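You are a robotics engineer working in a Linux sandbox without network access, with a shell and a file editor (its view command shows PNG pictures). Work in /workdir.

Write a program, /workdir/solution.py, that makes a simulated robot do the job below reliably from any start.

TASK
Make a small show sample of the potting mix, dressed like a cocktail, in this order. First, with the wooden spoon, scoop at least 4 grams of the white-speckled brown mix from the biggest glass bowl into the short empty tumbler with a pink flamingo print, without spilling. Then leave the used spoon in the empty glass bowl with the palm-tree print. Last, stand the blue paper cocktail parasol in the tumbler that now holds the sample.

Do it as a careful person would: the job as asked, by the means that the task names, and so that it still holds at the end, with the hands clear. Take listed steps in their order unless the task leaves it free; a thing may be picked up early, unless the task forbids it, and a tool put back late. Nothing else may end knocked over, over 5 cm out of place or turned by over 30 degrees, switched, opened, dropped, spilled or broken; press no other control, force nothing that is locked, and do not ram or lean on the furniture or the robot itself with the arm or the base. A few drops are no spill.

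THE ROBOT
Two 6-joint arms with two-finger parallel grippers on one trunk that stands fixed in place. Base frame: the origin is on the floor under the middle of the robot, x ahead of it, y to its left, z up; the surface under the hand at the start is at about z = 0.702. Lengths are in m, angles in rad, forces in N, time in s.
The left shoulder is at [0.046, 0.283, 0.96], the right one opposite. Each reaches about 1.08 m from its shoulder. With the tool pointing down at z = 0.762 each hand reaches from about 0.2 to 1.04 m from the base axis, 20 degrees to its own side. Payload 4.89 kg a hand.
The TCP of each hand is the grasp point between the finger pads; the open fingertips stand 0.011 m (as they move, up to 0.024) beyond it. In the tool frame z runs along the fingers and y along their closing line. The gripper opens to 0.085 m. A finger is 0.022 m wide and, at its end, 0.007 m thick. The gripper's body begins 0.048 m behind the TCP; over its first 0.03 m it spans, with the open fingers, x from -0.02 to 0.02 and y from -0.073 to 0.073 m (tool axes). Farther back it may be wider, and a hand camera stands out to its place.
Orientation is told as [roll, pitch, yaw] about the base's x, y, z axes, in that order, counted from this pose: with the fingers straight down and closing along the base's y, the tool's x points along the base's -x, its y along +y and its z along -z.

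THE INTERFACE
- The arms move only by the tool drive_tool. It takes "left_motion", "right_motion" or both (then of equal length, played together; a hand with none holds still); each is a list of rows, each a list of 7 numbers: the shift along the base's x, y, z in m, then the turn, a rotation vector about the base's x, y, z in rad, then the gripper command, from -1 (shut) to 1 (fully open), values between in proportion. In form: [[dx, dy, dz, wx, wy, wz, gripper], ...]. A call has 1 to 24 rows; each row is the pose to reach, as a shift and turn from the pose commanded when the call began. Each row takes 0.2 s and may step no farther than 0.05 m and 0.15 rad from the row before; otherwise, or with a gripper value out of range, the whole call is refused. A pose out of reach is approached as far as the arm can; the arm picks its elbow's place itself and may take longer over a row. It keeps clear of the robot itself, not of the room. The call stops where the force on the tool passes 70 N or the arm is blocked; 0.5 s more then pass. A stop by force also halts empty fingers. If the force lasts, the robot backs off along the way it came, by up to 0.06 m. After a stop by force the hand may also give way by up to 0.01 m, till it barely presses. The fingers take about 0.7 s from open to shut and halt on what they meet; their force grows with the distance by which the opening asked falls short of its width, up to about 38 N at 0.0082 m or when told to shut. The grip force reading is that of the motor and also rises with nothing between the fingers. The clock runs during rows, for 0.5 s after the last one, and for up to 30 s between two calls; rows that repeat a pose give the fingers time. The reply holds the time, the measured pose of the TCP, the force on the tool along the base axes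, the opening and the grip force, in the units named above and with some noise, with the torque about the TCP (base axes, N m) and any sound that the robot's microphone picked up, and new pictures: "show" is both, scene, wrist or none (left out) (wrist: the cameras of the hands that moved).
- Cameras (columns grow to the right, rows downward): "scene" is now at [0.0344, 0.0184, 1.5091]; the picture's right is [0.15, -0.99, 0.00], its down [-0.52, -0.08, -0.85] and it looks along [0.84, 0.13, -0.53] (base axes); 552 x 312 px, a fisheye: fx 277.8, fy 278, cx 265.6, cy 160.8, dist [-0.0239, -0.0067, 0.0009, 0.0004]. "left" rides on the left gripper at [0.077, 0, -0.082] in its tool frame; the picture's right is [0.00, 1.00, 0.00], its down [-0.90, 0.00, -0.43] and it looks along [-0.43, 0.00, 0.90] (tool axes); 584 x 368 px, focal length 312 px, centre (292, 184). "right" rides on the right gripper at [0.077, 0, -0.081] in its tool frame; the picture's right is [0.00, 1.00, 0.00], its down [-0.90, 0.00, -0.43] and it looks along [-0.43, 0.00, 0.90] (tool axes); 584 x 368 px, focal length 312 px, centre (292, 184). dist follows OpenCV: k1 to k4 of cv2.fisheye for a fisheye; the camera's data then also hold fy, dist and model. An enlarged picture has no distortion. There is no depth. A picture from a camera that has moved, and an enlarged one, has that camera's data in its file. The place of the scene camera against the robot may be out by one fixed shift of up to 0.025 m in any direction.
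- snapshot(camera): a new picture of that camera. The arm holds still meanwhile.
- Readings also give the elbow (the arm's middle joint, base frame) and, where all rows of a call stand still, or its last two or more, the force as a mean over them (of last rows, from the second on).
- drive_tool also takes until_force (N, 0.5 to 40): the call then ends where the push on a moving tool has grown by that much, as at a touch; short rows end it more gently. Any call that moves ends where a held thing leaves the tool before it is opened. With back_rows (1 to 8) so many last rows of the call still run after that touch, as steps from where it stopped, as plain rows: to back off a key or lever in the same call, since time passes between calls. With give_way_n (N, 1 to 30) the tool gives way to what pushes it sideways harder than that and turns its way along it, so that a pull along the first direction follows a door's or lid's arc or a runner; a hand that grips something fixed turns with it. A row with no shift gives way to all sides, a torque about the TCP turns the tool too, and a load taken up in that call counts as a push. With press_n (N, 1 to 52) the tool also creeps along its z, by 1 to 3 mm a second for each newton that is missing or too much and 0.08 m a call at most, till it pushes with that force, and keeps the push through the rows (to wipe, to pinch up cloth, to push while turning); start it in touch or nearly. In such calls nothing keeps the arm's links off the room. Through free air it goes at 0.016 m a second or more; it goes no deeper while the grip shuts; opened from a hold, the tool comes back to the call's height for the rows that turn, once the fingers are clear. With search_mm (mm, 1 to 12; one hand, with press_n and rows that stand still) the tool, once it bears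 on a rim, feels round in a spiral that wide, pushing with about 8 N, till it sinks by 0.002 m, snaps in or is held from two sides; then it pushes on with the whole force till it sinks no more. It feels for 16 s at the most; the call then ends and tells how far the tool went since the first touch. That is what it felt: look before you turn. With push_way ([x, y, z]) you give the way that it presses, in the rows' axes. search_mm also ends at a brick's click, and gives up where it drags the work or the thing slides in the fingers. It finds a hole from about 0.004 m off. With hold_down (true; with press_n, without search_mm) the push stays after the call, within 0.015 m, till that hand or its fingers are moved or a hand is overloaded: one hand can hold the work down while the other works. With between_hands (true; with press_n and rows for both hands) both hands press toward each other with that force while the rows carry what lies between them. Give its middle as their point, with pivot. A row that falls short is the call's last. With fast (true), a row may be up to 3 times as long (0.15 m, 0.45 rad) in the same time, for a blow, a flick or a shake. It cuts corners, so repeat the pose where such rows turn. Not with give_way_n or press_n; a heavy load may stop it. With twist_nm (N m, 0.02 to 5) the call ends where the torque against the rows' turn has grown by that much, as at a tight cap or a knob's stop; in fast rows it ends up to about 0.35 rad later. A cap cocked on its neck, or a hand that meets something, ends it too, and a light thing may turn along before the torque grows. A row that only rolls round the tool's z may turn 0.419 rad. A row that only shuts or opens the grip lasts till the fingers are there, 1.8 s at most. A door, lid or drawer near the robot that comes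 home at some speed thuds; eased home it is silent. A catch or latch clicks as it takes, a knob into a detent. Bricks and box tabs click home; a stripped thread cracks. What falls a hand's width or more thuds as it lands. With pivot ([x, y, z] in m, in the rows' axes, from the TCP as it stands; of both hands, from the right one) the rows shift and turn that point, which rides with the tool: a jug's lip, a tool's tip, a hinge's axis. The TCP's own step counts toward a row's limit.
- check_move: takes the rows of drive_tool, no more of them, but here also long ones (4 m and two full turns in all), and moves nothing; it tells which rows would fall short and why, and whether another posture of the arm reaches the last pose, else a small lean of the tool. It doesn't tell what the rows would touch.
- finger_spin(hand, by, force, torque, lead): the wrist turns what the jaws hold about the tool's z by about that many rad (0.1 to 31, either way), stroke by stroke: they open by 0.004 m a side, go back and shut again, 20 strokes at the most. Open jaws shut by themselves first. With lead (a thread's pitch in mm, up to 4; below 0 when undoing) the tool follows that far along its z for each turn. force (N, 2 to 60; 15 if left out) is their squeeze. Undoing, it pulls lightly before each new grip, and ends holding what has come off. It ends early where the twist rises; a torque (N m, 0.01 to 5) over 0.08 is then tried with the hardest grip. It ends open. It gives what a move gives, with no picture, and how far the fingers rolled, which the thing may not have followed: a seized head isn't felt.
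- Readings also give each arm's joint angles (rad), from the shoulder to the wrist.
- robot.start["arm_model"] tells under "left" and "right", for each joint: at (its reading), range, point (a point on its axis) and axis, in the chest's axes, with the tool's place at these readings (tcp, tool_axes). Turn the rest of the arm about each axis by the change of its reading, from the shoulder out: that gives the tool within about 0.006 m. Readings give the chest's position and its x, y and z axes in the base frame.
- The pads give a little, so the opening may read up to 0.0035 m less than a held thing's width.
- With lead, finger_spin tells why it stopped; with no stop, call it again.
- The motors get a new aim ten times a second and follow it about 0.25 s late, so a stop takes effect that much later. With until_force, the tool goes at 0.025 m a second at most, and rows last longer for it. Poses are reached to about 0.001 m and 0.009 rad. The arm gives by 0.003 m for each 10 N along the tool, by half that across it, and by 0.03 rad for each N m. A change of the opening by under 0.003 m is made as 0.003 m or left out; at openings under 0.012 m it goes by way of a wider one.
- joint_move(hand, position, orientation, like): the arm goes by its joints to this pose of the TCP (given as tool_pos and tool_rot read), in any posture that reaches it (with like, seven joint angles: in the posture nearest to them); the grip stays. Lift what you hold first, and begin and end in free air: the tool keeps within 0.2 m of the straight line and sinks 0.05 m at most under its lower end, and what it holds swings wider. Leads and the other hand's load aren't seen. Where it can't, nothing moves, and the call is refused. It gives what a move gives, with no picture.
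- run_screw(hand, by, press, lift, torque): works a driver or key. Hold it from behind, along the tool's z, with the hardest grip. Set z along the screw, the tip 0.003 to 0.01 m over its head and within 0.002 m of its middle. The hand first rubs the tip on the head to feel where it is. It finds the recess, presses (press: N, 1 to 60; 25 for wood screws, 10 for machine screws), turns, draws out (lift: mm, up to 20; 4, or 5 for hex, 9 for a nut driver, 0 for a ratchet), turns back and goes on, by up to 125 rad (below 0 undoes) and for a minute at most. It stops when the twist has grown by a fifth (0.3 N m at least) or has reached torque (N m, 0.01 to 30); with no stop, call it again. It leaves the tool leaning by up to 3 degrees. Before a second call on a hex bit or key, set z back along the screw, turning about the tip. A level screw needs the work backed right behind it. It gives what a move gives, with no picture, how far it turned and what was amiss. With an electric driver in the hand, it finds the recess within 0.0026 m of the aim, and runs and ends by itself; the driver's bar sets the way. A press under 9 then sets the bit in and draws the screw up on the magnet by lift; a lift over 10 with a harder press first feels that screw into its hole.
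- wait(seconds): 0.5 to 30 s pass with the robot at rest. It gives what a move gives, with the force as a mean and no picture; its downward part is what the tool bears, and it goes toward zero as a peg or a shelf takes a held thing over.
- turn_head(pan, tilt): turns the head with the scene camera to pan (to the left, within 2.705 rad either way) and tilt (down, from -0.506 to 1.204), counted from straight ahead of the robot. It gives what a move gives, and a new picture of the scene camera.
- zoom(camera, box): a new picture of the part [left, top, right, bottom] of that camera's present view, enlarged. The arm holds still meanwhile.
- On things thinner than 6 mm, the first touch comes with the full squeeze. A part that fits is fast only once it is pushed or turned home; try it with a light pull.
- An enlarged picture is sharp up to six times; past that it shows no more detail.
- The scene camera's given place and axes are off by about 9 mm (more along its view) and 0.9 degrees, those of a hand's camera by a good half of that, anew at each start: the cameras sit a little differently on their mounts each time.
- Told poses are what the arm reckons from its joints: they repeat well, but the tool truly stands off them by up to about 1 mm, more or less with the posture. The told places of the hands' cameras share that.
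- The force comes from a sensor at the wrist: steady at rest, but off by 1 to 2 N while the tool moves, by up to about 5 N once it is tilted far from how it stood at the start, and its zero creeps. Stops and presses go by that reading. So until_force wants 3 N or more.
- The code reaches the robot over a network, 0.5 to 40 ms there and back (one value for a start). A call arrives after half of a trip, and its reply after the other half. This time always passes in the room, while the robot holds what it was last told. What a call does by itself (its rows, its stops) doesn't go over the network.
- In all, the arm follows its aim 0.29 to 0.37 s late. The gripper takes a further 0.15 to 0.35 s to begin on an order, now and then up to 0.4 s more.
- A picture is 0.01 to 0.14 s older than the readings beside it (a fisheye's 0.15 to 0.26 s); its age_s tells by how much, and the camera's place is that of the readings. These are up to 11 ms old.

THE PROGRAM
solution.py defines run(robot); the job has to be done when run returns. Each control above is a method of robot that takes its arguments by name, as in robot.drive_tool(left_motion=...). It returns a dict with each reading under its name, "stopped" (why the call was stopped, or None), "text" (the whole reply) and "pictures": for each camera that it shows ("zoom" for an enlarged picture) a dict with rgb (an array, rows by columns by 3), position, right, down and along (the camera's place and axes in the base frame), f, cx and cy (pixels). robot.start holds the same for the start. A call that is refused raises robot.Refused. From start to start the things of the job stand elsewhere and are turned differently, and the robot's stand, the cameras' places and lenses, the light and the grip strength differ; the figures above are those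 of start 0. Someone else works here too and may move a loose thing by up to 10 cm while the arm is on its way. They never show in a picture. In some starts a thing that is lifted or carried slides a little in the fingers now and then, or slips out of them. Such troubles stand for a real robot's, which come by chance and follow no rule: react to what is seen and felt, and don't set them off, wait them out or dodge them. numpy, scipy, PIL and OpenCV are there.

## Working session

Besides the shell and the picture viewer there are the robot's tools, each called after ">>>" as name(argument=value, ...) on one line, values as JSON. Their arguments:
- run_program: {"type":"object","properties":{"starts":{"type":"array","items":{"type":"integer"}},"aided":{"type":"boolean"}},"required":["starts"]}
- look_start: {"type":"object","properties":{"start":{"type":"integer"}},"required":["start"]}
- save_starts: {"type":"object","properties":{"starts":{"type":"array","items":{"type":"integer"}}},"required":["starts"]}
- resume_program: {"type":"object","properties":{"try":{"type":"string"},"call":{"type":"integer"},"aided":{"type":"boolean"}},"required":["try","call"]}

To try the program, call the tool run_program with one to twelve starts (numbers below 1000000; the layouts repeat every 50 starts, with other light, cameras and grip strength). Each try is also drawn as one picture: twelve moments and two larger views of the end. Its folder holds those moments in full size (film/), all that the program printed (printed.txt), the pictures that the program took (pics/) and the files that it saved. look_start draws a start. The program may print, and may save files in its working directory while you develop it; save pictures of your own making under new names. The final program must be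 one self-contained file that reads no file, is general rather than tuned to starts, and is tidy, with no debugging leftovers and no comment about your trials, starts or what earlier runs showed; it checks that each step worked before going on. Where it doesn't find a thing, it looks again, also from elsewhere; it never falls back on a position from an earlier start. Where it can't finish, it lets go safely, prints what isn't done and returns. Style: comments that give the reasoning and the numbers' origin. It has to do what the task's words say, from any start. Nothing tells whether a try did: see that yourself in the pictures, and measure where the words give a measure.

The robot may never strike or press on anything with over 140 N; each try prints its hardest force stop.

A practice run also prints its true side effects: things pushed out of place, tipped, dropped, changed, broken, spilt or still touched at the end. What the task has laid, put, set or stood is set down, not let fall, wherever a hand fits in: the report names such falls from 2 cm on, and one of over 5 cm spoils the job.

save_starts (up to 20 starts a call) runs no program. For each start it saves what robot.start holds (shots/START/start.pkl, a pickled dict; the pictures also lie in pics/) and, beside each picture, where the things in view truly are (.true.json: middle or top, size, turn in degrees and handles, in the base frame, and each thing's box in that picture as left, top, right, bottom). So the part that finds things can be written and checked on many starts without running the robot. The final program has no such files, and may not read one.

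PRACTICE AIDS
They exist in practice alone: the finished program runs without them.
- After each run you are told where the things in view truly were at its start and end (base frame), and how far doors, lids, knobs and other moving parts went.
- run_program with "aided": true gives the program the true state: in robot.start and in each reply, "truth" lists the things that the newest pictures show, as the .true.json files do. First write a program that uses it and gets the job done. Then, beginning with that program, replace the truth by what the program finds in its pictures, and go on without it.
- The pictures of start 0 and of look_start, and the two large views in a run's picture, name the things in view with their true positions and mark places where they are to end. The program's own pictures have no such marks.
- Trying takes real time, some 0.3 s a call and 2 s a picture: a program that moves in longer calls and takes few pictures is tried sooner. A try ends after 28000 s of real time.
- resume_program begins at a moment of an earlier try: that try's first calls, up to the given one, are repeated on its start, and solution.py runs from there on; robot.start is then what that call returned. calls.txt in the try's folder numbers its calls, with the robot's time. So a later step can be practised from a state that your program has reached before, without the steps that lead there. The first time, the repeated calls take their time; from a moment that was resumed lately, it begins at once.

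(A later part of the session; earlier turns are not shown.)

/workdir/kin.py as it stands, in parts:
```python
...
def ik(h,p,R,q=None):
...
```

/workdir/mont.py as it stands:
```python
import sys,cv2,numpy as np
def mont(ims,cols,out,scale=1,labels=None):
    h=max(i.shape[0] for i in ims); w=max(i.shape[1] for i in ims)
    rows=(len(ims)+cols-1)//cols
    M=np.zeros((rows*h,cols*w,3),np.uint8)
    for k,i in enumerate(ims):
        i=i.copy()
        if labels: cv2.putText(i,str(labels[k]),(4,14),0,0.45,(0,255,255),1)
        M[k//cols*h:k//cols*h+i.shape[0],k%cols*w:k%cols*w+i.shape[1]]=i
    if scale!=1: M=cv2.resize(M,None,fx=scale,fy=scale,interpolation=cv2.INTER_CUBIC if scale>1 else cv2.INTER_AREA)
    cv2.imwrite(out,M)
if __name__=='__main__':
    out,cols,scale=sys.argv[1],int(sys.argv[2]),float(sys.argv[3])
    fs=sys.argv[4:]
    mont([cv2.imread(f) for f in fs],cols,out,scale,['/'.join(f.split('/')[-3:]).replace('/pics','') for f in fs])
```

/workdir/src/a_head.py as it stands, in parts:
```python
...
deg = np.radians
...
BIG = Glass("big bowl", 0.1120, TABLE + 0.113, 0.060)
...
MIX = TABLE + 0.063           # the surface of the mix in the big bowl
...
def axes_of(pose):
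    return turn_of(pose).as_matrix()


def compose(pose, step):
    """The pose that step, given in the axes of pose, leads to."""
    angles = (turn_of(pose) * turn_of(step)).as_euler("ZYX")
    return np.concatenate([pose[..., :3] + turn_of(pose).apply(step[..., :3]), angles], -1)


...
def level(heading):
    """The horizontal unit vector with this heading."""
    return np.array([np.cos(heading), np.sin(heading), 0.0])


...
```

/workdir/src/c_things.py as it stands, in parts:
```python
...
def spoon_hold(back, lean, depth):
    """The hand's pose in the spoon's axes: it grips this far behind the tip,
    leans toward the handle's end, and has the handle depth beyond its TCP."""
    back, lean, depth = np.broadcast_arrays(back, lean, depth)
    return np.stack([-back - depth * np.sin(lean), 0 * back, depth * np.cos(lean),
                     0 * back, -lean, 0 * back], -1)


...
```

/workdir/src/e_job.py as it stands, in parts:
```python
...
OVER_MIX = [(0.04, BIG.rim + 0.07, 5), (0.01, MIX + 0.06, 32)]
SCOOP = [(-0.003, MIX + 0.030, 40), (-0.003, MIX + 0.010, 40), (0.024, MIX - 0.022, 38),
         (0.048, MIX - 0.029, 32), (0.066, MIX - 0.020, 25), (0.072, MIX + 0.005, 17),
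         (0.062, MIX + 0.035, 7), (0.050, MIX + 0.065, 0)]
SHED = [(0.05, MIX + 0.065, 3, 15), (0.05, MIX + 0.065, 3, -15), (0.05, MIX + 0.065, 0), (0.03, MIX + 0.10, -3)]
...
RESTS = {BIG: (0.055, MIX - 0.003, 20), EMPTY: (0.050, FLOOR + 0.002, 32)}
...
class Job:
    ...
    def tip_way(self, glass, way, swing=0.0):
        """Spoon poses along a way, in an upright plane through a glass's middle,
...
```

```bash
cd /workdir && cat src/c_things.py
```

```text
# ---------------------------------------------------------------- glassware

def fit_rim(view, glass, place):
    """Refine the middle of a rim. Gives it, and how much of the rim shows."""
    points, tangents = circle(glass.radius)
    best = at(place, glass.rim)
    for scale in (0.005, 0.0025):
        best, quality = climb(lambda g: view.edges(g[:, None] + points, tangents, scale).mean(1),
                              best, [scale / 2, scale / 2, 0])
    return best, quality


def find_rims(view, glass, place, half, count=4):
    """Rims of this size near a place, as (middle, quality), the best first."""
    peaks = scan(view, at(place, glass.rim), half, [circle(glass.radius, 120)], count)
    return sorted((fit_rim(view, glass, p) for p, _ in peaks), key=lambda fit: -fit[1])


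def print_share(view, glass, middle, colour):
    """The share of the glass's wall that shows this colour."""
    wall = [at(middle, FLOOR + k * (glass.rim - FLOOR))
            + circle(glass.floor + np.sqrt(k) * (glass.radius - glass.floor), 120)[0]
            for k in np.linspace(0.2, 0.9, 20)]
    return view.has(colour, np.array(wall)).mean()


def is_described(view, glass, middle):
    """Whether the glass at this place is the one that the task describes."""
    if glass is BIG:
        mix = at(middle, MIX) + disc(0.07)
        return view.has("brown", mix).mean() > 0.25 and view.has("white", mix).mean() > 0.03
    # The table shows through an empty one; half way up, since its floor may glare.
    empty = view.has("wood", at(middle, FLOOR + 0.04) + disc(glass.floor)).mean() > 0.25
    return empty and print_share(view, glass, middle, "green" if glass is EMPTY else "pink") > 0.015


def count_grains(view, middle):
    """A count of the grains in the tumbler, seen from above, that errs low:
    hidden grains are missed, and white ones, which look like glints, left out."""
    share = view.has("brown", at(middle, FLOOR + GRAIN) + disc(TUMBLER.floor)).mean()
    return share * (2 * TUMBLER.floor / GRAIN) ** 2


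# ---------------------------------------------------------------- spoon

# The spoon's pose is that of its tip, on the handle's middle line. Its x axis
# points out of the tip, and the head's hollow faces along its z axis.

def spoon_point(pose, back=SPOON_LENGTH / 2):
    """The point of the handle's middle line this far behind the tip."""
    return pose[:3] - back * axes_of(pose)[:, 0]


def spoon_outline(poses, eye, length=SPOON_LENGTH):
    """Silhouette points and tangents for many poses, seen from eye."""
    axes = axes_of(poses).transpose(0, 2, 1)
    tip, along = poses[:, None, :3], axes[:, :1]
    a, b = SPOON_HEAD
    angles = np.linspace(-2.8, 2.8, 40)  # the neck takes the rest of the oval
    c, s = np.cos(angles), np.sin(angles)
    points = [tip + np.stack([a * (c - 1), b * s, 0 * c + 0.005], -1) @ axes]
    tangents = [unit(np.stack([-a * s, b * c, 0 * c], -1)) @ axes]
    back = np.arange(0.09, length - 0.008, 0.01)[:, None]
    middle = tip - back * along
    # The handle widens from 0.011 at the neck to 0.013 at its end.
    side = unit(np.cross(along, middle - eye)) * (0.0049 + 0.0054 * back)
    for sign in (1, -1):
        points.append(middle + sign * side)
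        tangents.append(np.broadcast_to(along, middle.shape))
    return np.concatenate(points, 1), np.concatenate(tangents, 1)


def spoon_rim(pose):
    """Points round the spoon as seen from above."""
    return spoon_outline(pose[None], pose[:3] + UP)[0][0]


def spoon_match(views, poses, scale):
    return np.mean([v.edges(*spoon_outline(poses, v.eye), scale).mean(1) for v in views], 0)


def fit_spoon(views, pose):
    """Refine the pose of a resting spoon; gives it and the fit's quality. Its
    height and pitch stay as they are unless there are two views to tell them."""
    to_tip = pose_of((SPOON_LENGTH / 2, 0, 0))
    best = compose(pose, -to_tip)
    free = len(views) > 1
    for scale in (0.005, 0.002):
        steps = scale * np.array([0.5, 0.5, 0.5 * free, 4, 4 * free, 0])
        best, quality = climb(lambda g: spoon_match(views, compose(g, to_tip), scale), best, steps)
    pose = compose(best, to_tip)
    # Other things can have such an outline, but not its colour and height as well.
    line = spoon_point(pose, np.linspace(0.01, SPOON_LENGTH)[:, None])
    wood = min(view.has("wood", line).mean() for view in views)
    return pose, quality * min(1, wood / 0.6) * (line[:, 2].min() > TABLE - 0.03)


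def measure_spoon(views, pose):
    """As fit_spoon, from a view from above and another. Seen aslant on the table,
    its shadow can pass for it, so if it may be lying flat the first view decides."""
    pose, quality = fit_spoon(views, pose)
    tip, end = (views[0].on_plane(views[0].project(spoon_point(pose, back)), TABLE + HANDLE)
                for back in (0, SPOON_LENGTH))
    flat, _ = fit_spoon(views[:1], pose_of(tip, np.arctan2(tip[1] - end[1], tip[0] - end[0])))
    return flat if spoon_match(views, flat[None], 0.002)[0] > 0.7 * quality else pose, quality


def find_spoons(view, place, half, glass=None):
    """Spoons near a place, as (pose, quality), the best first: lying on the
    table, or else leaning in a glass. The head and neck are looked for first."""
    # The height of the head's middle, and the pitch. In a bowl the handle leans
    # on the rim, and the head rests on the floor or on the mix.
    height, pitch = {None: (TABLE + HANDLE, 0), BIG: (MIX + 0.008, deg(22)),
                     EMPTY: (FLOOR + 0.022, deg(29))}[glass]
    to_tip = pose_of((SPOON_HEAD[0], 0, 0))
    poses = compose(np.array([pose_of(heading=h, pitch=pitch) for h in deg(np.arange(0, 360, 7.5))]), to_tip)
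    middle = at(place, height)
    shapes = []
    for points, tangents in zip(*spoon_outline(poses, view.eye - middle, NECK)):
        flat, ahead = (view.on_plane(view.project(middle + p), height) - middle
                       for p in (points, points + 1e-3 * tangents))
        shapes.append((flat, unit(ahead - flat)))
    fits = [fit_spoon([view], poses[k] + pose_of(spot)) for spot, k in scan(view, middle, half, shapes, 5)]
    return sorted(fits, key=lambda fit: -fit[1])


def spoon_hold(back, lean, depth):
    """The hand's pose in the spoon's axes: it grips this far behind the tip,
    leans toward the handle's end, and has the handle depth beyond its TCP."""
    back, lean, depth = np.broadcast_arrays(back, lean, depth)
    return np.stack([-back - depth * np.sin(lean), 0 * back, depth * np.cos(lean),
                     0 * back, -lean, 0 * back], -1)


def fit_hold(view, hand, hold):
    """Refine the hand's hold on the spoon; gives it and the fit's quality. The
    spoon may have slid or pivoted between the pads. Its depth can't be told
    from the camera's own error, so a shift across it is let be."""
    lean = -hold[4]
    back, depth = -hold[0] - hold[2] * np.tan(lean), hold[2] / np.cos(lean)
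    across = pose_of(unit(np.cross(axes_of(compose(hand, inverse(hold)))[:, 0], hand[:3] - view.eye)))

    def score(g, scale):
        poses = compose(hand, inverse(spoon_hold(g[:, 0], g[:, 1], depth)))
        # Seen from behind, a slide looks much like a pivot, so a change has to earn
        # its keep: least for a slide backward, which is the way that the mix pushes.
        slide, pivot = g[:, 0] - back, abs(g[:, 1] - lean)
        doubt = np.maximum(9 * slide, -3 * slide) + 0.3 * np.minimum(pivot, 0.15) + 0.02 * (g[:, 2] / 0.004) ** 2
        return spoon_match([view], poses + g[:, 2:] * across, scale) - doubt

    guesses = np.array(list(itertools.product(back + np.arange(-0.024, 0.013, 0.003),
                                              lean + deg(np.arange(-9, 48, 1.5)),
                                              np.arange(-0.004, 0.005, 0.002))))
    best = guesses[np.argmax(score(guesses, 0.003))]
    best, quality = climb(lambda g: score(g, 0.002), best, [0.001, 0.01, 0.001])
    return spoon_hold(best[0], best[1], depth), quality


# ---------------------------------------------------------------- parasol

# The parasol's pose is that of the middle of its paper's edge; its z axis runs
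# up the stick.

COMPASS = circle(1, 48)[0][:, :2]
PAPER = np.vstack([circle(CANOPY)[0], APEX * UP])


def canopy_reach(view):
    """How far the largest blue patch reaches, in pixels, in each direction of the
    compass; or None. A patch that runs out of the picture doesn't count, since
    its size is unknown."""
    blue = np.uint8(view.masks["blue"])
    # From below, the ribs cut the paper into sectors, which are joined again.
    joint = np.ones((max(5, int(np.sqrt(blue.sum()) / 7)) | 1,) * 2)
    patches, _ = cv2.findContours(cv2.morphologyEx(blue, cv2.MORPH_CLOSE, joint),
                                  cv2.RETR_EXTERNAL, cv2.CHAIN_APPROX_SIMPLE)
    corner = np.array(blue.shape[::-1]) - 1
    edge = max((p for p in patches if np.all((p > 0) & (p < corner))), key=cv2.contourArea, default=None)
    if edge is None or cv2.contourArea(edge) < 40:
        return None
    # However blurred, the true edge lies half way between the tones on its two sides.
    patch = cv2.fillConvexPoly(0 * blue, cv2.convexHull(edge), 1)
    near, around = (cv2.dilate(patch, np.ones((size, size))) > 0 for size in (5, 13))
    tone = blur(view.rgb[..., 2] - view.rgb[..., 0], 0.7)
    half = (np.median(tone[patch * blue > 0]) + np.median(tone[around & ~near])) / 2
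    pixels = np.argwhere(near & (tone > max(half, 5)))[:, ::-1] + 0.5
    return (pixels @ COMPASS.T).max(0) if len(pixels) else None


def guess_canopy(view):
    """A rough place from one view, or None. The paper's width tells its distance."""
    reach = canopy_reach(view)
    if reach is None:
        return None
    pixel, width = 2 * reach @ COMPASS / len(COMPASS), (reach + np.roll(reach, len(COMPASS) // 2)).max()
    place = view.eye + view.rays(pixel) * 2 * CANOPY * view.focal / width
    return place if place[2] > TABLE + 0.02 else view.on_plane(pixel, TABLE + 0.02)


def fit_canopy(views, poses):
    """Refine guesses of the parasol's pose. Gives the best, and the usual miss of
    the paper's outline, which is endless where a view shows no paper. One view
    can't tell which way it leans, so that is only fitted to two or more."""
    reaches = [canopy_reach(view) for view in views]
    if any(reach is None for reach in reaches):
        return poses[0], np.inf
    free = np.eye(6)[[0, 1, 2, 4, 5] if len(views) > 1 else [0, 1, 2]]

    def refine(pose):
        def misfit(x):
            guess = compose(pose, x @ free)
            paper = guess[:3] + turn_of(guess).apply(PAPER)
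            return np.concatenate([((view.project(paper) @ COMPASS.T).max(0) - reach) / view.pixels_per_m(pose[:3])
                                   for view, reach in zip(views, reaches)])

        rough = least_squares(misfit, np.zeros(len(free)))
        # Where fingers hide the paper's edge, the outline's miss counts for little.
        fit = least_squares(misfit, rough.x, loss="cauchy", f_scale=0.0003)
        return fit.cost, compose(pose, fit.x @ free), float(np.median(np.abs(fit.fun)))

    return min(map(refine, poses), key=lambda fit: fit[0])[1:]


def measure_canopy(views, place):
    """As fit_canopy, for a parasol that may stand, lie or be upside down."""
    leans = itertools.product(range(0, 360, 90), (30, 75, 110))
    fit = fit_canopy(views, [pose_of(place, *deg(lean)) for lean in leans])

    def likeness(fit):
        """The paper's outline is much the same either way up. But from the side the
        stick shows, and its top is 0.9 blue while the ribs leave 0.7 of its underside."""
        middle, axes = fit[0][:3], axes_of(fit[0])
        stick = middle - np.linspace(0.03, 0.075, 20)[:, None] * axes[:, 2]
        paper = middle + disc(0.8 * CANOPY) @ axes.T
        return sum(view.edges(stick, axes[:, 2], 0.004).mean()
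                   + 2 * unit(view.eye - middle) @ axes[:, 2] * (view.has("blue", paper).mean() - 0.8)
                   for view in views)

    return max(fit, fit_canopy(views, [compose(fit[0], pose_of(roll=np.pi))]), key=likeness)


def tilt_of(pose):
    return np.arccos(np.clip(axes_of(pose)[2, 2], -1, 1))


def parasol_hold(height, lean, corner=0.0):
    """The hand's pose in the parasol's axes: its fingers lean this far from the
    stick, and their tips meet it at this height, corner off their middle."""
    return compose(pose_of(height * UP, pitch=lean), pose_of((-np.sign(lean) * corner, 0, FINGERTIP)))
```

```bash
cd /workdir && cat src/b_view.py src/z_dev.py kin.py rep.py ed.py
```

```text
# ---------------------------------------------------------------- pictures

def blur(image, sigma):
    return cv2.GaussianBlur(image, (0, 0), sigma)


def lookup(image, pixels, outside=0.0):
    """Image values at pixel places; pixel centres lie at half numbers."""
    flat = np.float32(pixels).reshape(-1, 2) - 0.5
    padded = np.pad(flat, ((0, -len(flat) % 1024), (0, 0))).reshape(-1, 1024, 2)
    values = cv2.remap(image, padded, None, cv2.INTER_LINEAR,
                       borderMode=cv2.BORDER_CONSTANT, borderValue=(outside,) * 4)
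    values = values.reshape((-1,) + image.shape[2:])[:len(flat)]
    return values.reshape(pixels.shape[:-1] + image.shape[2:])


def edge_field(rgb, scale):
    """Direction of the edges at a scale in pixels, as cos and sin of twice the
    gradient's angle. Glass shows dark or bright with the light, so polarity is
    dropped; steps under about 15 % (wood grain, noise) count for little."""
    sigma = max(0.7, 0.3 * scale)
    smooth = blur(np.log(rgb + 12.0), sigma)
    gy, gx = np.gradient(smooth * sigma, axis=(0, 1))
    xx, yy, xy = (gx * gx).mean(2), (gy * gy).mean(2), (gx * gy).mean(2)
    field = np.dstack([xx - yy, 2 * xy]) / (xx + yy + 0.045 ** 2)[..., None]
    return blur(np.float32(field), max(0.6, 0.6 * scale))


class View:
    """A picture without distortion, with its camera's corrected place."""

    def __init__(self, picture, turn=np.eye(3), shift=0.0):
        self.rgb = np.float32(picture["rgb"])
        self.axes = turn @ np.array([picture[k] for k in ("right", "down", "along")]).T
        self.eye = np.array(picture["position"]) + shift
        self.focal = picture["f"]
        self.centre = np.array([picture["cx"], picture["cy"]])
        self.fields = {}

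    def project(self, points):
        local = (points - self.eye) @ self.axes
        return self.centre + self.focal * local[..., :2] / np.maximum(local[..., 2:], 1e-3)

    def rays(self, pixels):
        flat = (np.asarray(pixels, float) - self.centre) / self.focal
        return unit(np.concatenate([flat, np.ones_like(flat[..., :1])], -1) @ self.axes.T)

    def on_plane(self, pixels, height):
        rays = self.rays(pixels)
        return self.eye + rays * (height - self.eye[2]) / np.minimum(rays[..., 2:], -1e-3)

    def pixels_per_m(self, point):
        return self.focal / max((point - self.eye) @ self.axes[:, 2], 0.02)

    def shows(self, points):
        pixels = self.project(points)
        return np.all((pixels > 1) & (pixels < np.array(self.rgb.shape[1::-1]) - 1), -1)

    @cached_property
    def masks(self):
        """Pixels by colour, from log ratios that shadows don't change. Wood,
        glare and all, has red/green at 0.7 of green/blue; what its pixels show
        beyond that is the camera's colour cast, and is taken off."""
        r, g, b = np.moveaxis(np.log(blur(self.rgb, 0.7) + 8.0), -1, 0)
        rg, gb = r - g, g - b
        red = rg - 0.7 * gb
        red -= np.median(np.append(red[(abs(gb - 0.45) < 0.15) & (abs(red) < 0.15)], 0))
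        masks = dict(wood=(abs(red) < 0.1) & (gb > 0.1),
                     brown=(red > 0.1) & (gb > 0.03),
                     pink=(red > 0.2) & (gb < 0.03),
                     green=(red < -0.25) & (gb > 0.15),
                     blue=(rg < -0.42) & (gb < -0.22),  # the arms' caps reach -0.37
                     white=(abs(rg) < 0.15) & (abs(gb) < 0.15) & (g > np.median(g) + 0.2))
        return {name: np.float32(mask) for name, mask in masks.items()}

    def has(self, colour, points):
        """For each point, whether the picture shows this colour at its place."""
        return lookup(self.masks[colour], self.project(points))

    def edges(self, points, tangents, scale):
        """How well an edge runs along each tangent at each point, up to 1."""
        size = scale * self.pixels_per_m(points.reshape(-1, 3).mean(0))
        octave = round(2 * np.log2(max(size, 1.0))) / 2
        if octave not in self.fields:
            self.fields[octave] = edge_field(self.rgb, 2 ** octave)
        pixels = self.project(points)
        u, v = np.moveaxis(self.project(points + 1e-3 * tangents) - pixels, -1, 0)
        field = lookup(self.fields[octave], pixels)
        return (field[..., 0] * (v * v - u * u) - field[..., 1] * 2 * u * v) / (u * u + v * v + 1e-9)


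def scan(view, middle, half, shapes, count):
    """Slide flat outlines (points, tangents) over a level plane. Gives the best
    separate matches as (place, index of the outline)."""
    cell = 0.002
    reach = int(max(np.abs(points[:, :2]).max() for points, _ in shapes) / cell) + 2
    grid = middle + square(half + reach * cell, cell)
    sigma = max(0.3, 0.4 * cell * view.pixels_per_m(middle))
    rgb = lookup(blur(view.rgb, sigma), view.project(grid))
    seen = cv2.erode(np.uint8(view.shows(grid)), np.ones((5, 5)))
    field = edge_field(rgb, 2.0) * seen[..., None]
    maps = []
    for points, tangents in shapes:
        cols, rows = np.rint(points[:, :2] / cell).astype(int).T + reach
        u, v = tangents[:, 0], tangents[:, 1]
        total = 0.0
        for k, weight in enumerate((v * v - u * u, -2 * u * v)):
            kernel = np.zeros((2 * reach + 1,) * 2, np.float32)
            np.add.at(kernel, (rows, cols), weight / len(points))
            total = total + cv2.filter2D(field[..., k], -1, kernel)
        maps.append(total[reach:-reach, reach:-reach])
    best, which = np.max(maps, 0), np.argmax(maps, 0)
    rows, cols = np.nonzero(best == cv2.dilate(best, np.ones((13, 13))))
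    order = np.argsort(-best[rows, cols])[:count]
    return [(grid[r + reach, c + reach], which[r, c]) for r, c in zip(rows[order], cols[order])]


def mount_error(pictures, told):
    """How a camera sits off its told place on the hand, as a pose in its own axes.
    The open fingers are the one thing in view whose place is known exactly.
    They are grey and the table is orange, so the most orange value of each
    pixel over several pictures leaves their silhouette."""
    rgb = np.float32([p["rgb"] for p in pictures])
    warm = ((rgb[..., 0] - rgb[..., 2]) / (rgb[..., 0] + rgb[..., 2] + 60)).max(0)
    warm = np.minimum(warm, np.median(warm))
    # Three edges of each pad (0.022 wide, 0.007 thick, ending 0.011 beyond the
    # TCP, its corners rounded off by 0.001), each with its outward direction.
    edges = [((-0.010, 0.0440, -0.0098), (-0.010, 0.0490, -0.0098), (0, 0, -1)),
             ((-0.007, 0.0425, -0.011), (0.007, 0.0425, -0.011), (0, -1, 0)),
             ((0.011, 0.0425, -0.005), (0.011, 0.0425, 0.015), (0, -1, 0))]
    sides = [(1, 1, 1), (1, -1, 1)]
    points = np.vstack([np.linspace(a, b, 8) * s for a, b, _ in edges for s in sides])
    outward = np.vstack([np.tile(n, (8, 1)) * s for _, _, n in edges for s in sides])
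    focal, centre = pictures[0]["f"], np.array([pictures[0]["cx"], pictures[0]["cy"]])

    def contrast(guesses, image, gap):
        def shade(hand_points):
            local = ((hand_points - CAMERA_AT) @ CAMERA_AXES - guesses[:, None, :3]) @ axes_of(guesses)
            return lookup(image, centre + focal * local[..., :2] / local[..., 2:]).mean(1)
        return shade(points + gap * outward) - shade(points - gap * outward)

    error = pose_of()
    for sigma, gap, roll in ((8, 0.003, 0), (3, 0.001, 0), (1.2, 0.0004, 0.004)):
        image = blur(warm, sigma)
        error, _ = climb(lambda g: contrast(g, image, gap), error, [gap, gap, gap, roll, 0, 0])
    return error + pose_of((CAMERA_AT - told) @ CAMERA_AXES)


def head_error(eye, seen, measured):
    """The (turn, shift) of the head camera that puts the seen points' rays
    through the measured points, and whether that explains them all."""
    def misfit(x):
        offsets = measured - eye - x[3:]
        rays = Rotation.from_rotvec(x[:3]).apply(unit(seen - eye))
        misses = offsets - rays * np.linalg.norm(offsets, axis=1, keepdims=True)
        # Each term in units of its usual size: 1 mm for a measurement, and the
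        # robot's stated errors for the camera's axes and place.
        return np.r_[misses.ravel() / 0.001, x[:3] / deg(0.9), x[3:] / 0.017]

    fit = least_squares(misfit, np.zeros(6))
    return (Rotation.from_rotvec(fit.x[:3]).as_matrix(), fit.x[3:]), np.abs(fit.fun).max() < 3.5




# ================================================================ DEV ONLY
import pickle, sys, time, traceback
np.set_printoptions(suppress=True, linewidth=200, precision=3)
DEV = dict(truth={}, t=0.0, n=0, job=None, pos={})
NAMES = {BIG: 'big palm-print bowl', EMPTY: 'medium palm-print bowl', TUMBLER: 'flamingo tumbler'}
LOG = open('log.txt', 'w')
def log(*a):
    print('%5.1f' % DEV['t'], *a, file=LOG, flush=True)
def mm(x): return np.round(np.array(x) * 1000).astype(int)
def dg(x): return np.round(np.degrees(x), 1)
def tc(name):
    t = DEV['truth'].get(name); return None if t is None else np.array(t['centre'])
def stack(): return '>'.join(f.name for f in traceback.extract_stack() if f.name in Job.__dict__)
class Spy:
    def __init__(s, robot): s.r = robot; s.start = robot.start; s.Refused = robot.Refused; s.see(robot.start)
    def see(s, rep):
        DEV['t'] = rep.get('time_s', DEV['t'])
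        for t in rep.get('truth') or []:
            k = t['name'] + ('2' if t['name'] == 'flamingo tumbler' and t['centre'][0] > 0.8 else '')
            DEV['truth'][k] = t; c = np.array(t['centre']); j = DEV['job']
            held = j and ((k == 'wooden spoon' and j.right.taken_at is not None) or (k == 'paper cocktail parasol' and j.left.taken_at is not None))
            if k in DEV['pos'] and np.linalg.norm(c - DEV['pos'][k]) > (0.004 if 'spoon' in k or 'parasol' in k else 0.0012) and not held: log('   * MOVED', k, mm(c - DEV['pos'][k]), 'tilt', t.get('tilt'), stack())
            DEV['pos'][k] = c
    def __getattr__(s, n):
        f = getattr(s.r, n)
        def g(**k):
            rep = f(**k); s.see(rep)
            if rep.get('stopped'): log('   stop:', rep['stopped'][:40], stack())
            if DEV.get('chk') and n == 'check_move' and 'every row' not in rep['text']: log('   check:', rep['text'][-DEV.get('chk', 60):].replace('\n', ' '))
            if n == 'drive_tool':
                for l in rep['text'].split('\n'):
                    if 'reach' in l or 'sound' in l or 'heard' in l: log('   text:', l[:150], stack())
            return rep
        return g
def patch(owner, name, after):
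    f = owner[name] if isinstance(owner, dict) else getattr(owner, name)
    def g(*a, **k):
        r = f(*a, **k); after(r, *a, **k); return r
    if isinstance(owner, dict): owner[name] = g
    else: setattr(owner, name, g)
def keep(v, who, *a, **k):
    j = DEV['job']; DEV['n'] += 1; v.n = DEV['n']
    pickle.dump(dict(rgb=np.uint8(v.rgb), axes=v.axes, eye=v.eye, focal=v.focal, centre=v.centre, cam=getattr(who, 'side', 'head'), stack=stack(), truth=dict(DEV['truth']),
                     right=j.right.pose, left=j.left.pose, hold=j.right.hold, spoon=j.spoon, places={g.name: p for g, p in j.places.items()}, t=DEV['t']), open('v%03d.pkl' % DEV['n'], 'wb'))
def spoon_err(pose):
    t = DEV['truth'].get('wooden spoon')
    if t is None: return ''
    return 'err c', mm((np.array(t['centre']) - pose[:3]) @ axes_of(pose) + [0.1495, 0, -0.002]).tolist(), 'h', mm((np.array(t['handles'][0]) - pose[:3]) @ axes_of(pose) + [0.2095, 0, 0]).tolist()
def par_err(pose):
    c = tc('paper cocktail parasol')
    return '' if c is None else mm((c - pose[:3]) @ axes_of(pose) + [0, 0, 0.0322])
def gerr(g, p):
    c = tc(NAMES[g]); return '' if c is None else mm((p - c)[:2])
patch(Head, 'look', keep); patch(Arm, 'look', keep)
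patch(Arm, 'calibrate', lambda r, s: log('mount', s.side, mm(s.mount[:3]), dg(s.mount[3])))
patch(Head, 'match', lambda r, s, p: log('head', r, mm(s.error[1]), *[(g.name, mm(q)[:2].tolist(), gerr(g, q)) for g, q in p.items()]))
patch(Job, 'track', lambda r, s, g, v: log('  track', v.n, g.name, r if not r else mm(r), 'q %.2f' % fit_rim(v, g, s.places[g])[1], gerr(g, s.places[g])))
patch(Job, 'find_spoon', lambda r, s: log('spoon', r[0].n, mm(s.spoon[:3]), dg(s.spoon[3:5]), 'q %.2f' % spoon_match(r, s.spoon[None], 0.002)[0], *spoon_err(s.spoon)))
patch(Job, 'spoon_lies_still', lambda r, s: log('  still', DEV['n'], r))
patch(Job, 'grip_spoon', lambda r, s, h: log('grip', r, mm(h[[0, 2]]), dg(-h[4]), mm(s.right.hold[[0, 2]]), dg(-s.right.hold[4]), s.right.gap, *(spoon_err(s.right.place) if r else '')))
patch(globals(), 'fit_hold', lambda r, v, hand, h: log('  hold', v.n, mm(r[0][[0, 2]]), dg(-r[0][4]), 'q %.2f' % r[1], *spoon_err(compose(hand, inverse(r[0])))))
patch(globals(), 'fit_canopy', lambda r, vs, p: log('  canopy', vs[-1].n, len(vs), mm(r[0][:3]), dg(tilt_of(r[0])), DEV['truth'].get('paper cocktail parasol', {}).get('tilt'), 'miss %.1f' % (r[1] * 1000), par_err(r[0])))
patch(Job, 'easiest', lambda r, s, p, h, v=None: log('  easiest', len(h), r if r is None else (mm(r[1][:3]), dg(compose(*r)[3:]))))
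patch(Job, 'lay_spoon', lambda r, s, g: log('laid', g.name, dg(s.spoon[4]), *spoon_err(s.spoon)))
patch(Job, 'scoop', lambda r, s, swing: (s.head.look(s.right.place[:3], 0.08), log('scooped', DEV['n'])))
patch(Job, 'pour', lambda r, s: log('poured'))
patch(Job, 'grains_in_tumbler', lambda r, s: (log('count', DEV['n'], '%.1f' % r), print('count %.1f' % r)))
patch(Job, 'take_parasol', lambda r, s, p: log('parasol taken', r is not None, s.left.gap, '' if r is None else par_err(compose(s.left.pose, inverse(r)))))
patch(Job, 'set_parasol', lambda r, s, h, side: log('parasol set', dg(side), par_err(r)))
_init = Job.__init__
def _job_init(s, robot): _init(s, robot); DEV['job'] = s
Job.__init__ = _job_init
_run = run
def run(robot):
    t0 = time.time()
    try: _run(Spy(robot))
    except Exception: traceback.print_exc(file=LOG); print(traceback.format_exc()[-600:])
    log('end; real %.0f s' % (time.time() - t0))
import numpy as np,pickle
from scipy.spatial.transform import Rotation as Rot
from base import *
M=pickle.load(open('shots/0/start.pkl','rb'))['arm_model']
CH=np.array([0,0,0.96]); J=[0,1,3,4,5,6]
def fk(h,q):
    m=M[h]; R=np.eye(3); t=np.zeros(3); pts=[];ax=[]
    for k,j in enumerate(J):
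        a=unit(m['axis'][j]); p=np.array(m['point'][j])
        pts.append(R@p+t+CH); ax.append(R@a)
        Rj=Rot.from_rotvec(a*(q[k]-m['at'][j])).as_matrix()
        t=t+R@(p-Rj@p); R=R@Rj
    return R@np.array(m['tcp'])+t+CH, R@np.array(m['tool_axes']).T, np.array(pts),np.array(ax)
def ik(h,p,R,q=None):
    m=M[h]; lo,hi=np.array(m['range'])[J].T
    q=np.array(m['at'])[J] if q is None else q.copy()
    for it in range(100):
        p0,Ra,pts,ax=fk(h,q)
        e=np.r_[p-p0,0.3*Rot.from_matrix(R@Ra.T).as_rotvec()]
        if np.linalg.norm(e)<1e-4: break
        Jm=np.vstack([np.cross(ax,p0-pts).T,0.3*ax.T])
        dq=Jm.T@np.linalg.solve(Jm@Jm.T+1e-4*np.eye(6),e)
        q=np.clip(q+dq*min(1,0.25/np.abs(dq).max()),lo,hi)
    return q,np.linalg.norm(e)
def Rz(a): return Rot.from_euler('z',a).as_matrix()
def Ry(a): return Rot.from_euler('y',a).as_matrix()
def Rx(a): return Rot.from_euler('x',a).as_matrix()
def tool(tip,h,th,L,a):
    S=Rz(h)@Ry(th); R=S@Ry(-a)@R0
    return np.array(tip)-S[:,0]*L-R[:,2]*0.015,R
if __name__=='__main__':
    d=np.radians
    for B in [(0.95,-0.006),(0.95,-0.106),(0.85,-0.106)]:
      for L,a in [(0.16,30),(0.2,20),(0.2,30),(0.24,15),(0.24,20),(0.24,30)]:
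        for h in [0,15,30]:
            u=np.array([np.cos(d(h)),np.sin(d(h)),0]); out=[]
            for r,z,th in [(-0.04,0.84,45),(-0.04,0.77,45),(-0.0,0.74,38),(0.05,0.74,27),(0.08,0.77,18),(0.08,0.84,0)]:
                p,R=tool(np.array([*B,z])+u*r,d(h),d(th),L,d(a)); q,e=ik('right',p,R)
                out.append('%.2f'%q[2] if e<1e-3 else 'X%.0f'%(e*1000))
            print(B,L,a,h,out)
exec(open('loads.py').read().split("if __name__")[0])
items=[]
for f in sorted(glob.glob('runs/%s_*/log.txt'%sys.argv[1])):
    r=f.split('/')[1]; L=open(f).read().split('\n'); print('==',r)
    for l in L:
        if 'stirrer' in l or 'straw' in l: continue
        if 'wooden spoon' in l and 'lay_spoon' in l and max(abs(int(x)) for x in re.search(r'\[(.*?)\]',l)[1].split())<13: continue
        if 'stop:' in l and 'force' in l and 'grip_spoon' in l: continue
        if re.search('MOVED|stop:|text:|False|None|Trace|Error',l) or re.search(r'track \d+ [a-z ]+ [1-9]',l): print('  ',re.sub(' +',' ',l)[:150])
    hs=[l for l in L if re.search(r'^ *[\d.]+ +(hold|grip True|laid|spoon) ',l) and 'err' in l]
    E=np.array([[int(x) for x in re.search(r'err c \[(.*?)\]',l)[1].split(',')] for l in hs]) if hs else np.zeros((1,3))
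    print('   err range',E.min(0),E.max(0),[re.sub(' +',' ',l)[:62] for l in L if 'canopy' in l][-1:])
    for m in re.finditer(r'count (\d+) ([\d.]+)',open(f).read()):
        v=lv(r,int(m[1])); items.append((crop(v,at(v.p['places']['tumbler'],0.73),0.06,260),f'{r[9:]}: {m[2]}'))
sheet(items,cols=6,size=260)
def sub(path, old, new):
    path = 'src/' + {'a':'a_head','b':'b_view','c':'c_things','d':'d_robot','e':'e_job','z':'z_dev'}[path] + '.py'
    s = open(path).read()
    assert s.count(old) == 1, (path, old, s.count(old))
    open(path, 'w').write(s.replace(old, new))
```

```bash
cd /workdir && ls shots | tr '\n' ' '; ls runs | tail -40 | tr '\n' ' '; cat loads.py | head -40; python3 - <<'E'
import glob,json,numpy as np
rows=[]
for d in sorted(glob.glob('shots/*'),key=lambda s:int(s.split('/')[1])):
    fs=glob.glob(d+'/**/*scene*.true.json',recursive=True)
    if not fs: continue
    T=json.load(open(fs[0]))
    T=T if isinstance(T,list) else T.get('things',T)
    for t in T:
        if t['name']=='big palm-print bowl':
            c=np.array(t['centre']); print(d,c[:2],round(np.hypot(c[0]-0.046,c[1]+0.283),3))
E
```

```text
0 1 10 11 12 13 14 15 16 17 18 19 2 3 4 5 6 7 8 9 046_start104 046_start105 046_start109 046_start110 046_start113 047_start105 048_start105 049_start113 050_start113 051_start113 052_start113 053_start113 054_start113 055_start102 056_start102 057_start20 057_start21 057_start22 057_start23 057_start24 057_start25 057_start26 057_start27 057_start28 057_start29 058_start10 058_start25 058_start29 058_start69 059_start21 060_start102 061_start109 061_start113 061_start18 061_start21 061_start56 062_start18 062_start21 063_start102 064_start102 exec(open('lib.py').read())
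import re,sys
def crop(v,pt,half,size=300):
    c=v.project(pt); r=half*v.pixels_per_m(pt)
    M=np.array([[size/2/r,0,size/2-c[0]*size/2/r],[0,size/2/r,size/2-c[1]*size/2/r]])
    return cv2.warpAffine(np.uint8(v.rgb[:,:,::-1]),M,(size,size),flags=cv2.INTER_CUBIC)
if __name__=='__main__':
  items=[]
  for f in sorted(glob.glob('runs/%s_*/log.txt'%sys.argv[1])):
    r=f.split('/')[1]
    for n in [int(m) for m in re.findall(r'scooped (\d+)',open(f).read())][:int(sys.argv[2])]:
        for k in (0,2):
            v=lv(r,n+k); sp=compose(v.p['right'],inverse(v.p['hold']))
            items.append((crop(v,spoon_point(sp,0.035),0.065),f'{r[4:]} {n+k}'))
  sheet(items,cols=4,size=300)
shots/0 [ 0.9   -0.105] 0.872
shots/1 [ 0.9   -0.056] 0.884
shots/2 [ 0.95  -0.106] 0.921
shots/3 [ 0.85  -0.106] 0.823
shots/4 [ 0.95  -0.055] 0.932
shots/5 [ 0.9   -0.056] 0.884
shots/6 [ 0.95  -0.006] 0.945
shots/7 [ 0.95  -0.105] 0.921
shots/8 [ 0.9   -0.106] 0.872
shots/9 [ 0.9   -0.006] 0.898
shots/10 [ 0.85  -0.056] 0.835
shots/11 [ 0.85  -0.056] 0.835
shots/12 [ 0.9   -0.006] 0.898
shots/13 [ 0.85  -0.106] 0.823
shots/14 [ 0.9   -0.105] 0.872
shots/15 [ 0.9   -0.106] 0.872
shots/16 [ 0.9   -0.056] 0.884
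shots/17 [ 0.9   -0.106] 0.872
shots/18 [ 0.9   -0.106] 0.872
shots/19 [ 0.85  -0.105] 0.823
```

```bash
cd /workdir && ls runs/057_start27 runs/057_start27/pics | head -30; cat runs/057_start27/printed.txt; tail -30 runs/057_start27/calls.txt | cut -c1-200; cat lib.py | head -60
```

```text
runs/057_start27:
calls.txt
film
film.png
pics
printed.txt
solution.py

runs/057_start27/pics:
000_left.json
000_left.png
000_right.json
000_right.png
000_scene.json
000_scene.png
001_scene.json
001_scene.png
003_left.json
003_left.png
005_left.json
005_left.png
007_left.json
007_left.png
011_right.json
011_right.png
013_right.json
013_right.png
015_right.json
015_right.png
018_zoom.json
Stopped: the right arm stopped short (out of reach). Not done: scoop the sample into the tumbler; leave the spoon in the empty bowl; stand the parasol in the tumbler
78 74.4 s drive_tool
79 74.4 s check_move
80 76.4 s drive_tool
81 76.4 s snapshot
82 76.9 s check_move
83 78.3 s drive_tool
84 78.3 s snapshot
85 78.6 s check_move
86 78.6 s check_move
87 80.6 s drive_tool
88 80.6 s zoom
89 81.8 s drive_tool
90 81.8 s zoom
91 82.9 s drive_tool
92 82.9 s zoom
93 84.1 s drive_tool
94 84.1 s zoom
95 85.2 s drive_tool
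96 85.2 s zoom
97 87.2 s drive_tool
98 87.2 s zoom
99 89.3 s drive_tool
100 91.0 s drive_tool
101 91.0 s zoom
102 93.5 s drive_tool
103 93.5 s zoom
104 95.0 s drive_tool
105 97.7 s drive_tool
106 101.1 s drive_tool
107 103.5 s drive_tool
import glob,pickle,time,sys
exec(''.join(open(f).read() for f in sorted(glob.glob('/workdir/src/[a-y]_*.py'))))
from mont import mont
def ld(r,n): return pickle.load(open(f'/workdir/runs/{r}/{n}.pkl','rb'))
def tru(p,name):
    ts=[t for t in (p.get('truth') or []) if t['name']==name]
    return min(ts,key=lambda t:t['centre'][0]) if ts else None
TN,MN,BN,SN,PN='flamingo tumbler','medium palm-print bowl','big palm-print bowl','wooden spoon','paper cocktail parasol'
def hview(p,err,hand=None):
    if hand is None: ax=np.array([p[k] for k in('right','down','along')]).T
    else: ax=axes_of(hpose(p,hand))@CAMERA_AXES
    return View(p,ax@axes_of(err)@ax.T,ax@err[:3])
def hpose(p,h): return np.r_[p['last'][h+'_tool_pos'],p['last'][h+'_tool_rot'][::-1]]
def tspoon(t):
    c,h=np.array(t['centre']),np.array(t['handles'][0]); return c,h
def draw(v,P,im=None,col=(0,255,0),s=1):
    im=cv2.resize(np.uint8(v.rgb[:,:,::-1]),None,fx=s,fy=s,interpolation=cv2.INTER_CUBIC) if im is None else im
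    for u in v.project(np.asarray(P).reshape(-1,3))*s:
        if np.abs(u).max()<5000: cv2.circle(im,(int(u[0]),int(u[1])),1,col,-1)
    return im
def wrap(a): return (a+np.pi)%(2*np.pi)-np.pi
np.set_printoptions(suppress=True,linewidth=200,precision=3)
def lv(r,n):
    p=pickle.load(open(sorted(glob.glob(f'/workdir/runs/{r}*/v{n:03d}.pkl'),key=len)[0],'rb')); v=View.__new__(View)
    v.rgb=np.float32(p['rgb']); v.axes=p['axes']; v.eye=p['eye']; v.focal=p['focal']; v.centre=p['centre']; v.fields={}; v.p=p; return v
mm=lambda x:np.round(np.array(x)*1000,1)
def sheet(items,cols=4,size=400,out='view/a.png'):
    T=[]
    for it in items:
        im,lab=(it if isinstance(it[0],np.ndarray) else (np.uint8(lv(*it).rgb[:,:,::-1]),'%s:%d'%it)); h,w=im.shape[:2]; s=size/max(h,w); t=np.zeros((size,size,3),np.uint8); im=cv2.resize(im,None,fx=s,fy=s,interpolation=cv2.INTER_AREA); t[:im.shape[0],:im.shape[1]]=im[:size,:size]
        cv2.putText(t,lab,(3,14),0,0.45,(0,255,255),1); T.append(t)
    T+=[T[0]*0]*(-len(T)%cols); cv2.imwrite(out,np.vstack([np.hstack(T[i:i+cols]) for i in range(0,len(T),cols)]))
```

```bash
cd /workdir && cat > t27.py <<'E'
exec(open('lib.py').read())
import kin
R0=np.diag([-1,1,-1.])
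def ok(hand,side='right'):
    q,e=kin.ik(side,hand[:3],axes_of(hand)@R0); return e<1e-3
class J: pass
j=J()
def limit(way,hold,swing=0):
    out=[]
    for w in way:
        lo,hi=0.85,1.2
        for _ in range(8):
            d=(lo+hi)/2
            j.places={BIG:np.array([0.046,-0.283,BIG.rim])+d*level(deg(15))}
            p=Job.tip_way(j,BIG,[w],swing)[0]
            if ok(compose(p,hold)): lo=d
            else: hi=d
        out.append(int(lo*1000))
    return out
if __name__=='__main__':
    for hold in [(0.14,36),(0.14,45),(0.16,36),(0.2,36),(0.225,36),(0.225,45)]:
        h=spoon_hold(hold[0],deg(hold[1]),0.008)
        print(hold,limit(OVER_MIX,h),limit(SCOOP,h),limit(SHED,h),limit([(0.045,BIG.rim+0.07,5),(0.055,BIG.rim+0.012,20),RESTS[BIG]],h))
    for hold in [(0.22,0),(0.22,10),(0.22,20),(0.26,0)]:
        h=spoon_hold(hold[0],deg(hold[1]),0.02)
        print(hold,limit([(0.045,BIG.rim+0.07,5),(0.055,BIG.rim+0.012,20),RESTS[BIG],(0.055,MIX+0.14,20)],h))
E
python3 t27.py
```

```text
(0.14, 36) [1104, 1000] [967, 971, 963, 977, 999, 1031, 1081, 1113] [1107, 1101, 1113, 1141] [1098, 1026, 1034]
(0.14, 45) [1130, 1042] [1009, 1014, 1004, 1016, 1034, 1063, 1105, 1134] [1128, 1123, 1134, 1158] [1126, 1063, 1067]
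(0.16, 36) [1123, 1015] [979, 983, 977, 993, 1016, 1050, 1101, 1134] [1127, 1120, 1134, 1161] [1119, 1045, 1053]
(0.2, 36) [1163, 1044] [1003, 1008, 1004, 1025, 1050, 1087, 1141, 1174] [1167, 1161, 1174, 1198] [1158, 1079, 1089]
(0.225, 36) [1187, 1061] [1018, 1023, 1020, 1044, 1072, 1111, 1165, 1198] [1193, 1186, 1198, 1198] [1183, 1102, 1112]
(0.225, 45) [1198, 1104] [1061, 1067, 1063, 1083, 1109, 1143, 1190, 1198] [1198, 1198, 1198, 1198] [1198, 1138, 1146]
(0.22, 0) [1018, 919, 936, 893]
(0.22, 10) [1068, 970, 985, 944]
(0.22, 20) [1116, 1020, 1034, 996]
(0.26, 0) [1057, 953, 970, 926]
```

```bash
cd /workdir && cat exp_par2.py; echo ------; cat exp_knob.py; for r in 061_start109 061_start113 061_start18 061_start21 061_start56 062_start18 062_start21; do echo == $r; cat runs/$r/printed.txt | cut -c1-200 | head -30; done
```

```text
def run(robot):
    spy = Spy(robot); j = Job(spy); arm = j.left; H = {}
    patch(Job, 'take_parasol', lambda r, s, p: (H.update(h=r), r is not None and seat()))
    def seat():
        pose = compose(arm.pose, inverse(H['h'])); v = arm.look(pose[:3], 0.05)
        f, miss = fit_canopy([v], [pose]); d = (f[:3] - pose[:3]) @ axes_of(pose) * 1000
        print('%s(%.1f)' % ('S' if H['h'][2] < 0 else 'L' if abs(H['h'][4]) > 0.1 else 'K', d[2]), end='')
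    patch(Job, 'glass_stands', lambda r, s, *a: arm.taken_at is not None and seat())
    patch(Job, 'set_parasol', lambda r, s, *a: print(' set', end=' '))
    patch(Job, 'lay_parasol', lambda r, s, *a: print(' laid', end=' '))
    _i = Slipped.__init__
    Slipped.__init__ = lambda s: print(' LOST@%d z%.2f' % (DEV['t'], arm.pose[2]), end=' ')
    try:
        arm.calibrate(); j.right.park()
        j.head.look(np.array([0.6, -0.05, 0.75]), 0.4)
        j.places = {g: at(tc(n), g.rim) for g, n in NAMES.items()}; j.head.match(j.places)
        for _ in range(CYCLES):
            with suppress(Slipped):
                h = j.take_parasol(j.find_parasol())
                if h is not None: j.lay_parasol(h)
            j.stand_parasol(); print('ok')
    except Exception: traceback.print_exc(file=LOG); print(traceback.format_exc()[-200:])
------

def run(robot):
    spy = Spy(robot); j = Job(spy); arm = j.left
    def seat(hold):
        pose = compose(arm.pose, inverse(hold)); v = arm.look(pose[:3], 0.05)
        f, miss = fit_canopy([v], [pose]); d = (f[:3] - pose[:3]) @ axes_of(pose) * 1000
        return '(%.1f %.1f|%d)' % (d[0], d[2], v.n)
    def carry(hold):
        s = '%.4f ' % arm.gap + seat(hold)
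        try:
            _, h = j.easiest([pose_of((0.42, 0.1, 0.87))], [hold])
            for p in ((0.42, 0.1, 0.87), (0.45, 0.35, 0.87)):
                arm.travel(compose(pose_of(p), h)); s += seat(hold)
            pose = j.lay_parasol(hold)
        except Slipped:
            s += ' LOST'; pose = None
        return s, pose
    try:
        arm.calibrate(); j.right.park()
        j.head.look(np.array([0.6, -0.05, 0.75]), 0.4)
        j.places = {g: at(tc(n), g.rim) for g, n in NAMES.items()}; j.head.match(j.places)
        hold = j.take_parasol(j.find_parasol()); s, pose = carry(hold); print('standing', s)
        for var in VARIANTS:
            LYING_HOLDS[:] = [parasol_hold(APEX + var[1] / 1000, l, var[2] / 1000) for l in deg([-var[0], var[0]])]
            for _ in range(4):
                pose = j.find_parasol(*([] if pose is None else [pose[:3]]))
                try: hold = j.take_parasol(pose)
                except Slipped: print(var, 'lost in lift'); break
                if hold is None: print(var, 'missed'); break
                if hold[2] < 0: pose = j.lay_parasol(hold); continue
                s, pose = carry(hold); print(var, s); break
    except Exception: traceback.print_exc(file=LOG); print(traceback.format_exc()[-300:])
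== 061_start109
K(-0.9)K(-4.3)K(-4.0) set ok
== 061_start113
K(-0.9)K(-1.5)K(-1.8) set ok
== 061_start18
K(-1.0)K(-4.0)K(-4.0) set ok
== 061_start21
K(-0.6)K(-0.6)K(-0.8) set ok
== 061_start56
K(-0.4)K(-3.3)K(-3.1) set ok
== 062_start18
K(0.1) LOST@30 z0.99    ~~~~~^^^^^^^^^^^^^^^^^^^^^^^^^^^^^^^^^^^^^^^^^^^^^^^^^^^^^^^^
  File "solution.py", line 858, in tries
    raise GiveUp(trouble)
<run_path>.GiveUp: the parasol doesn't come to stand in the tumbler

== 062_start21
K(-0.7) laid L(-1.1)L(-0.9)L(-1.1) set ok
K(-0.5) laid ^^^^^^^^^^^^
  File "solution.py", line 687, in drive
    raise GiveUp(f"the {self.side} arm stopped short ({stopped or 'out of reach'})")
<run_path>.GiveUp: the left arm stopped short (out of reach)
```

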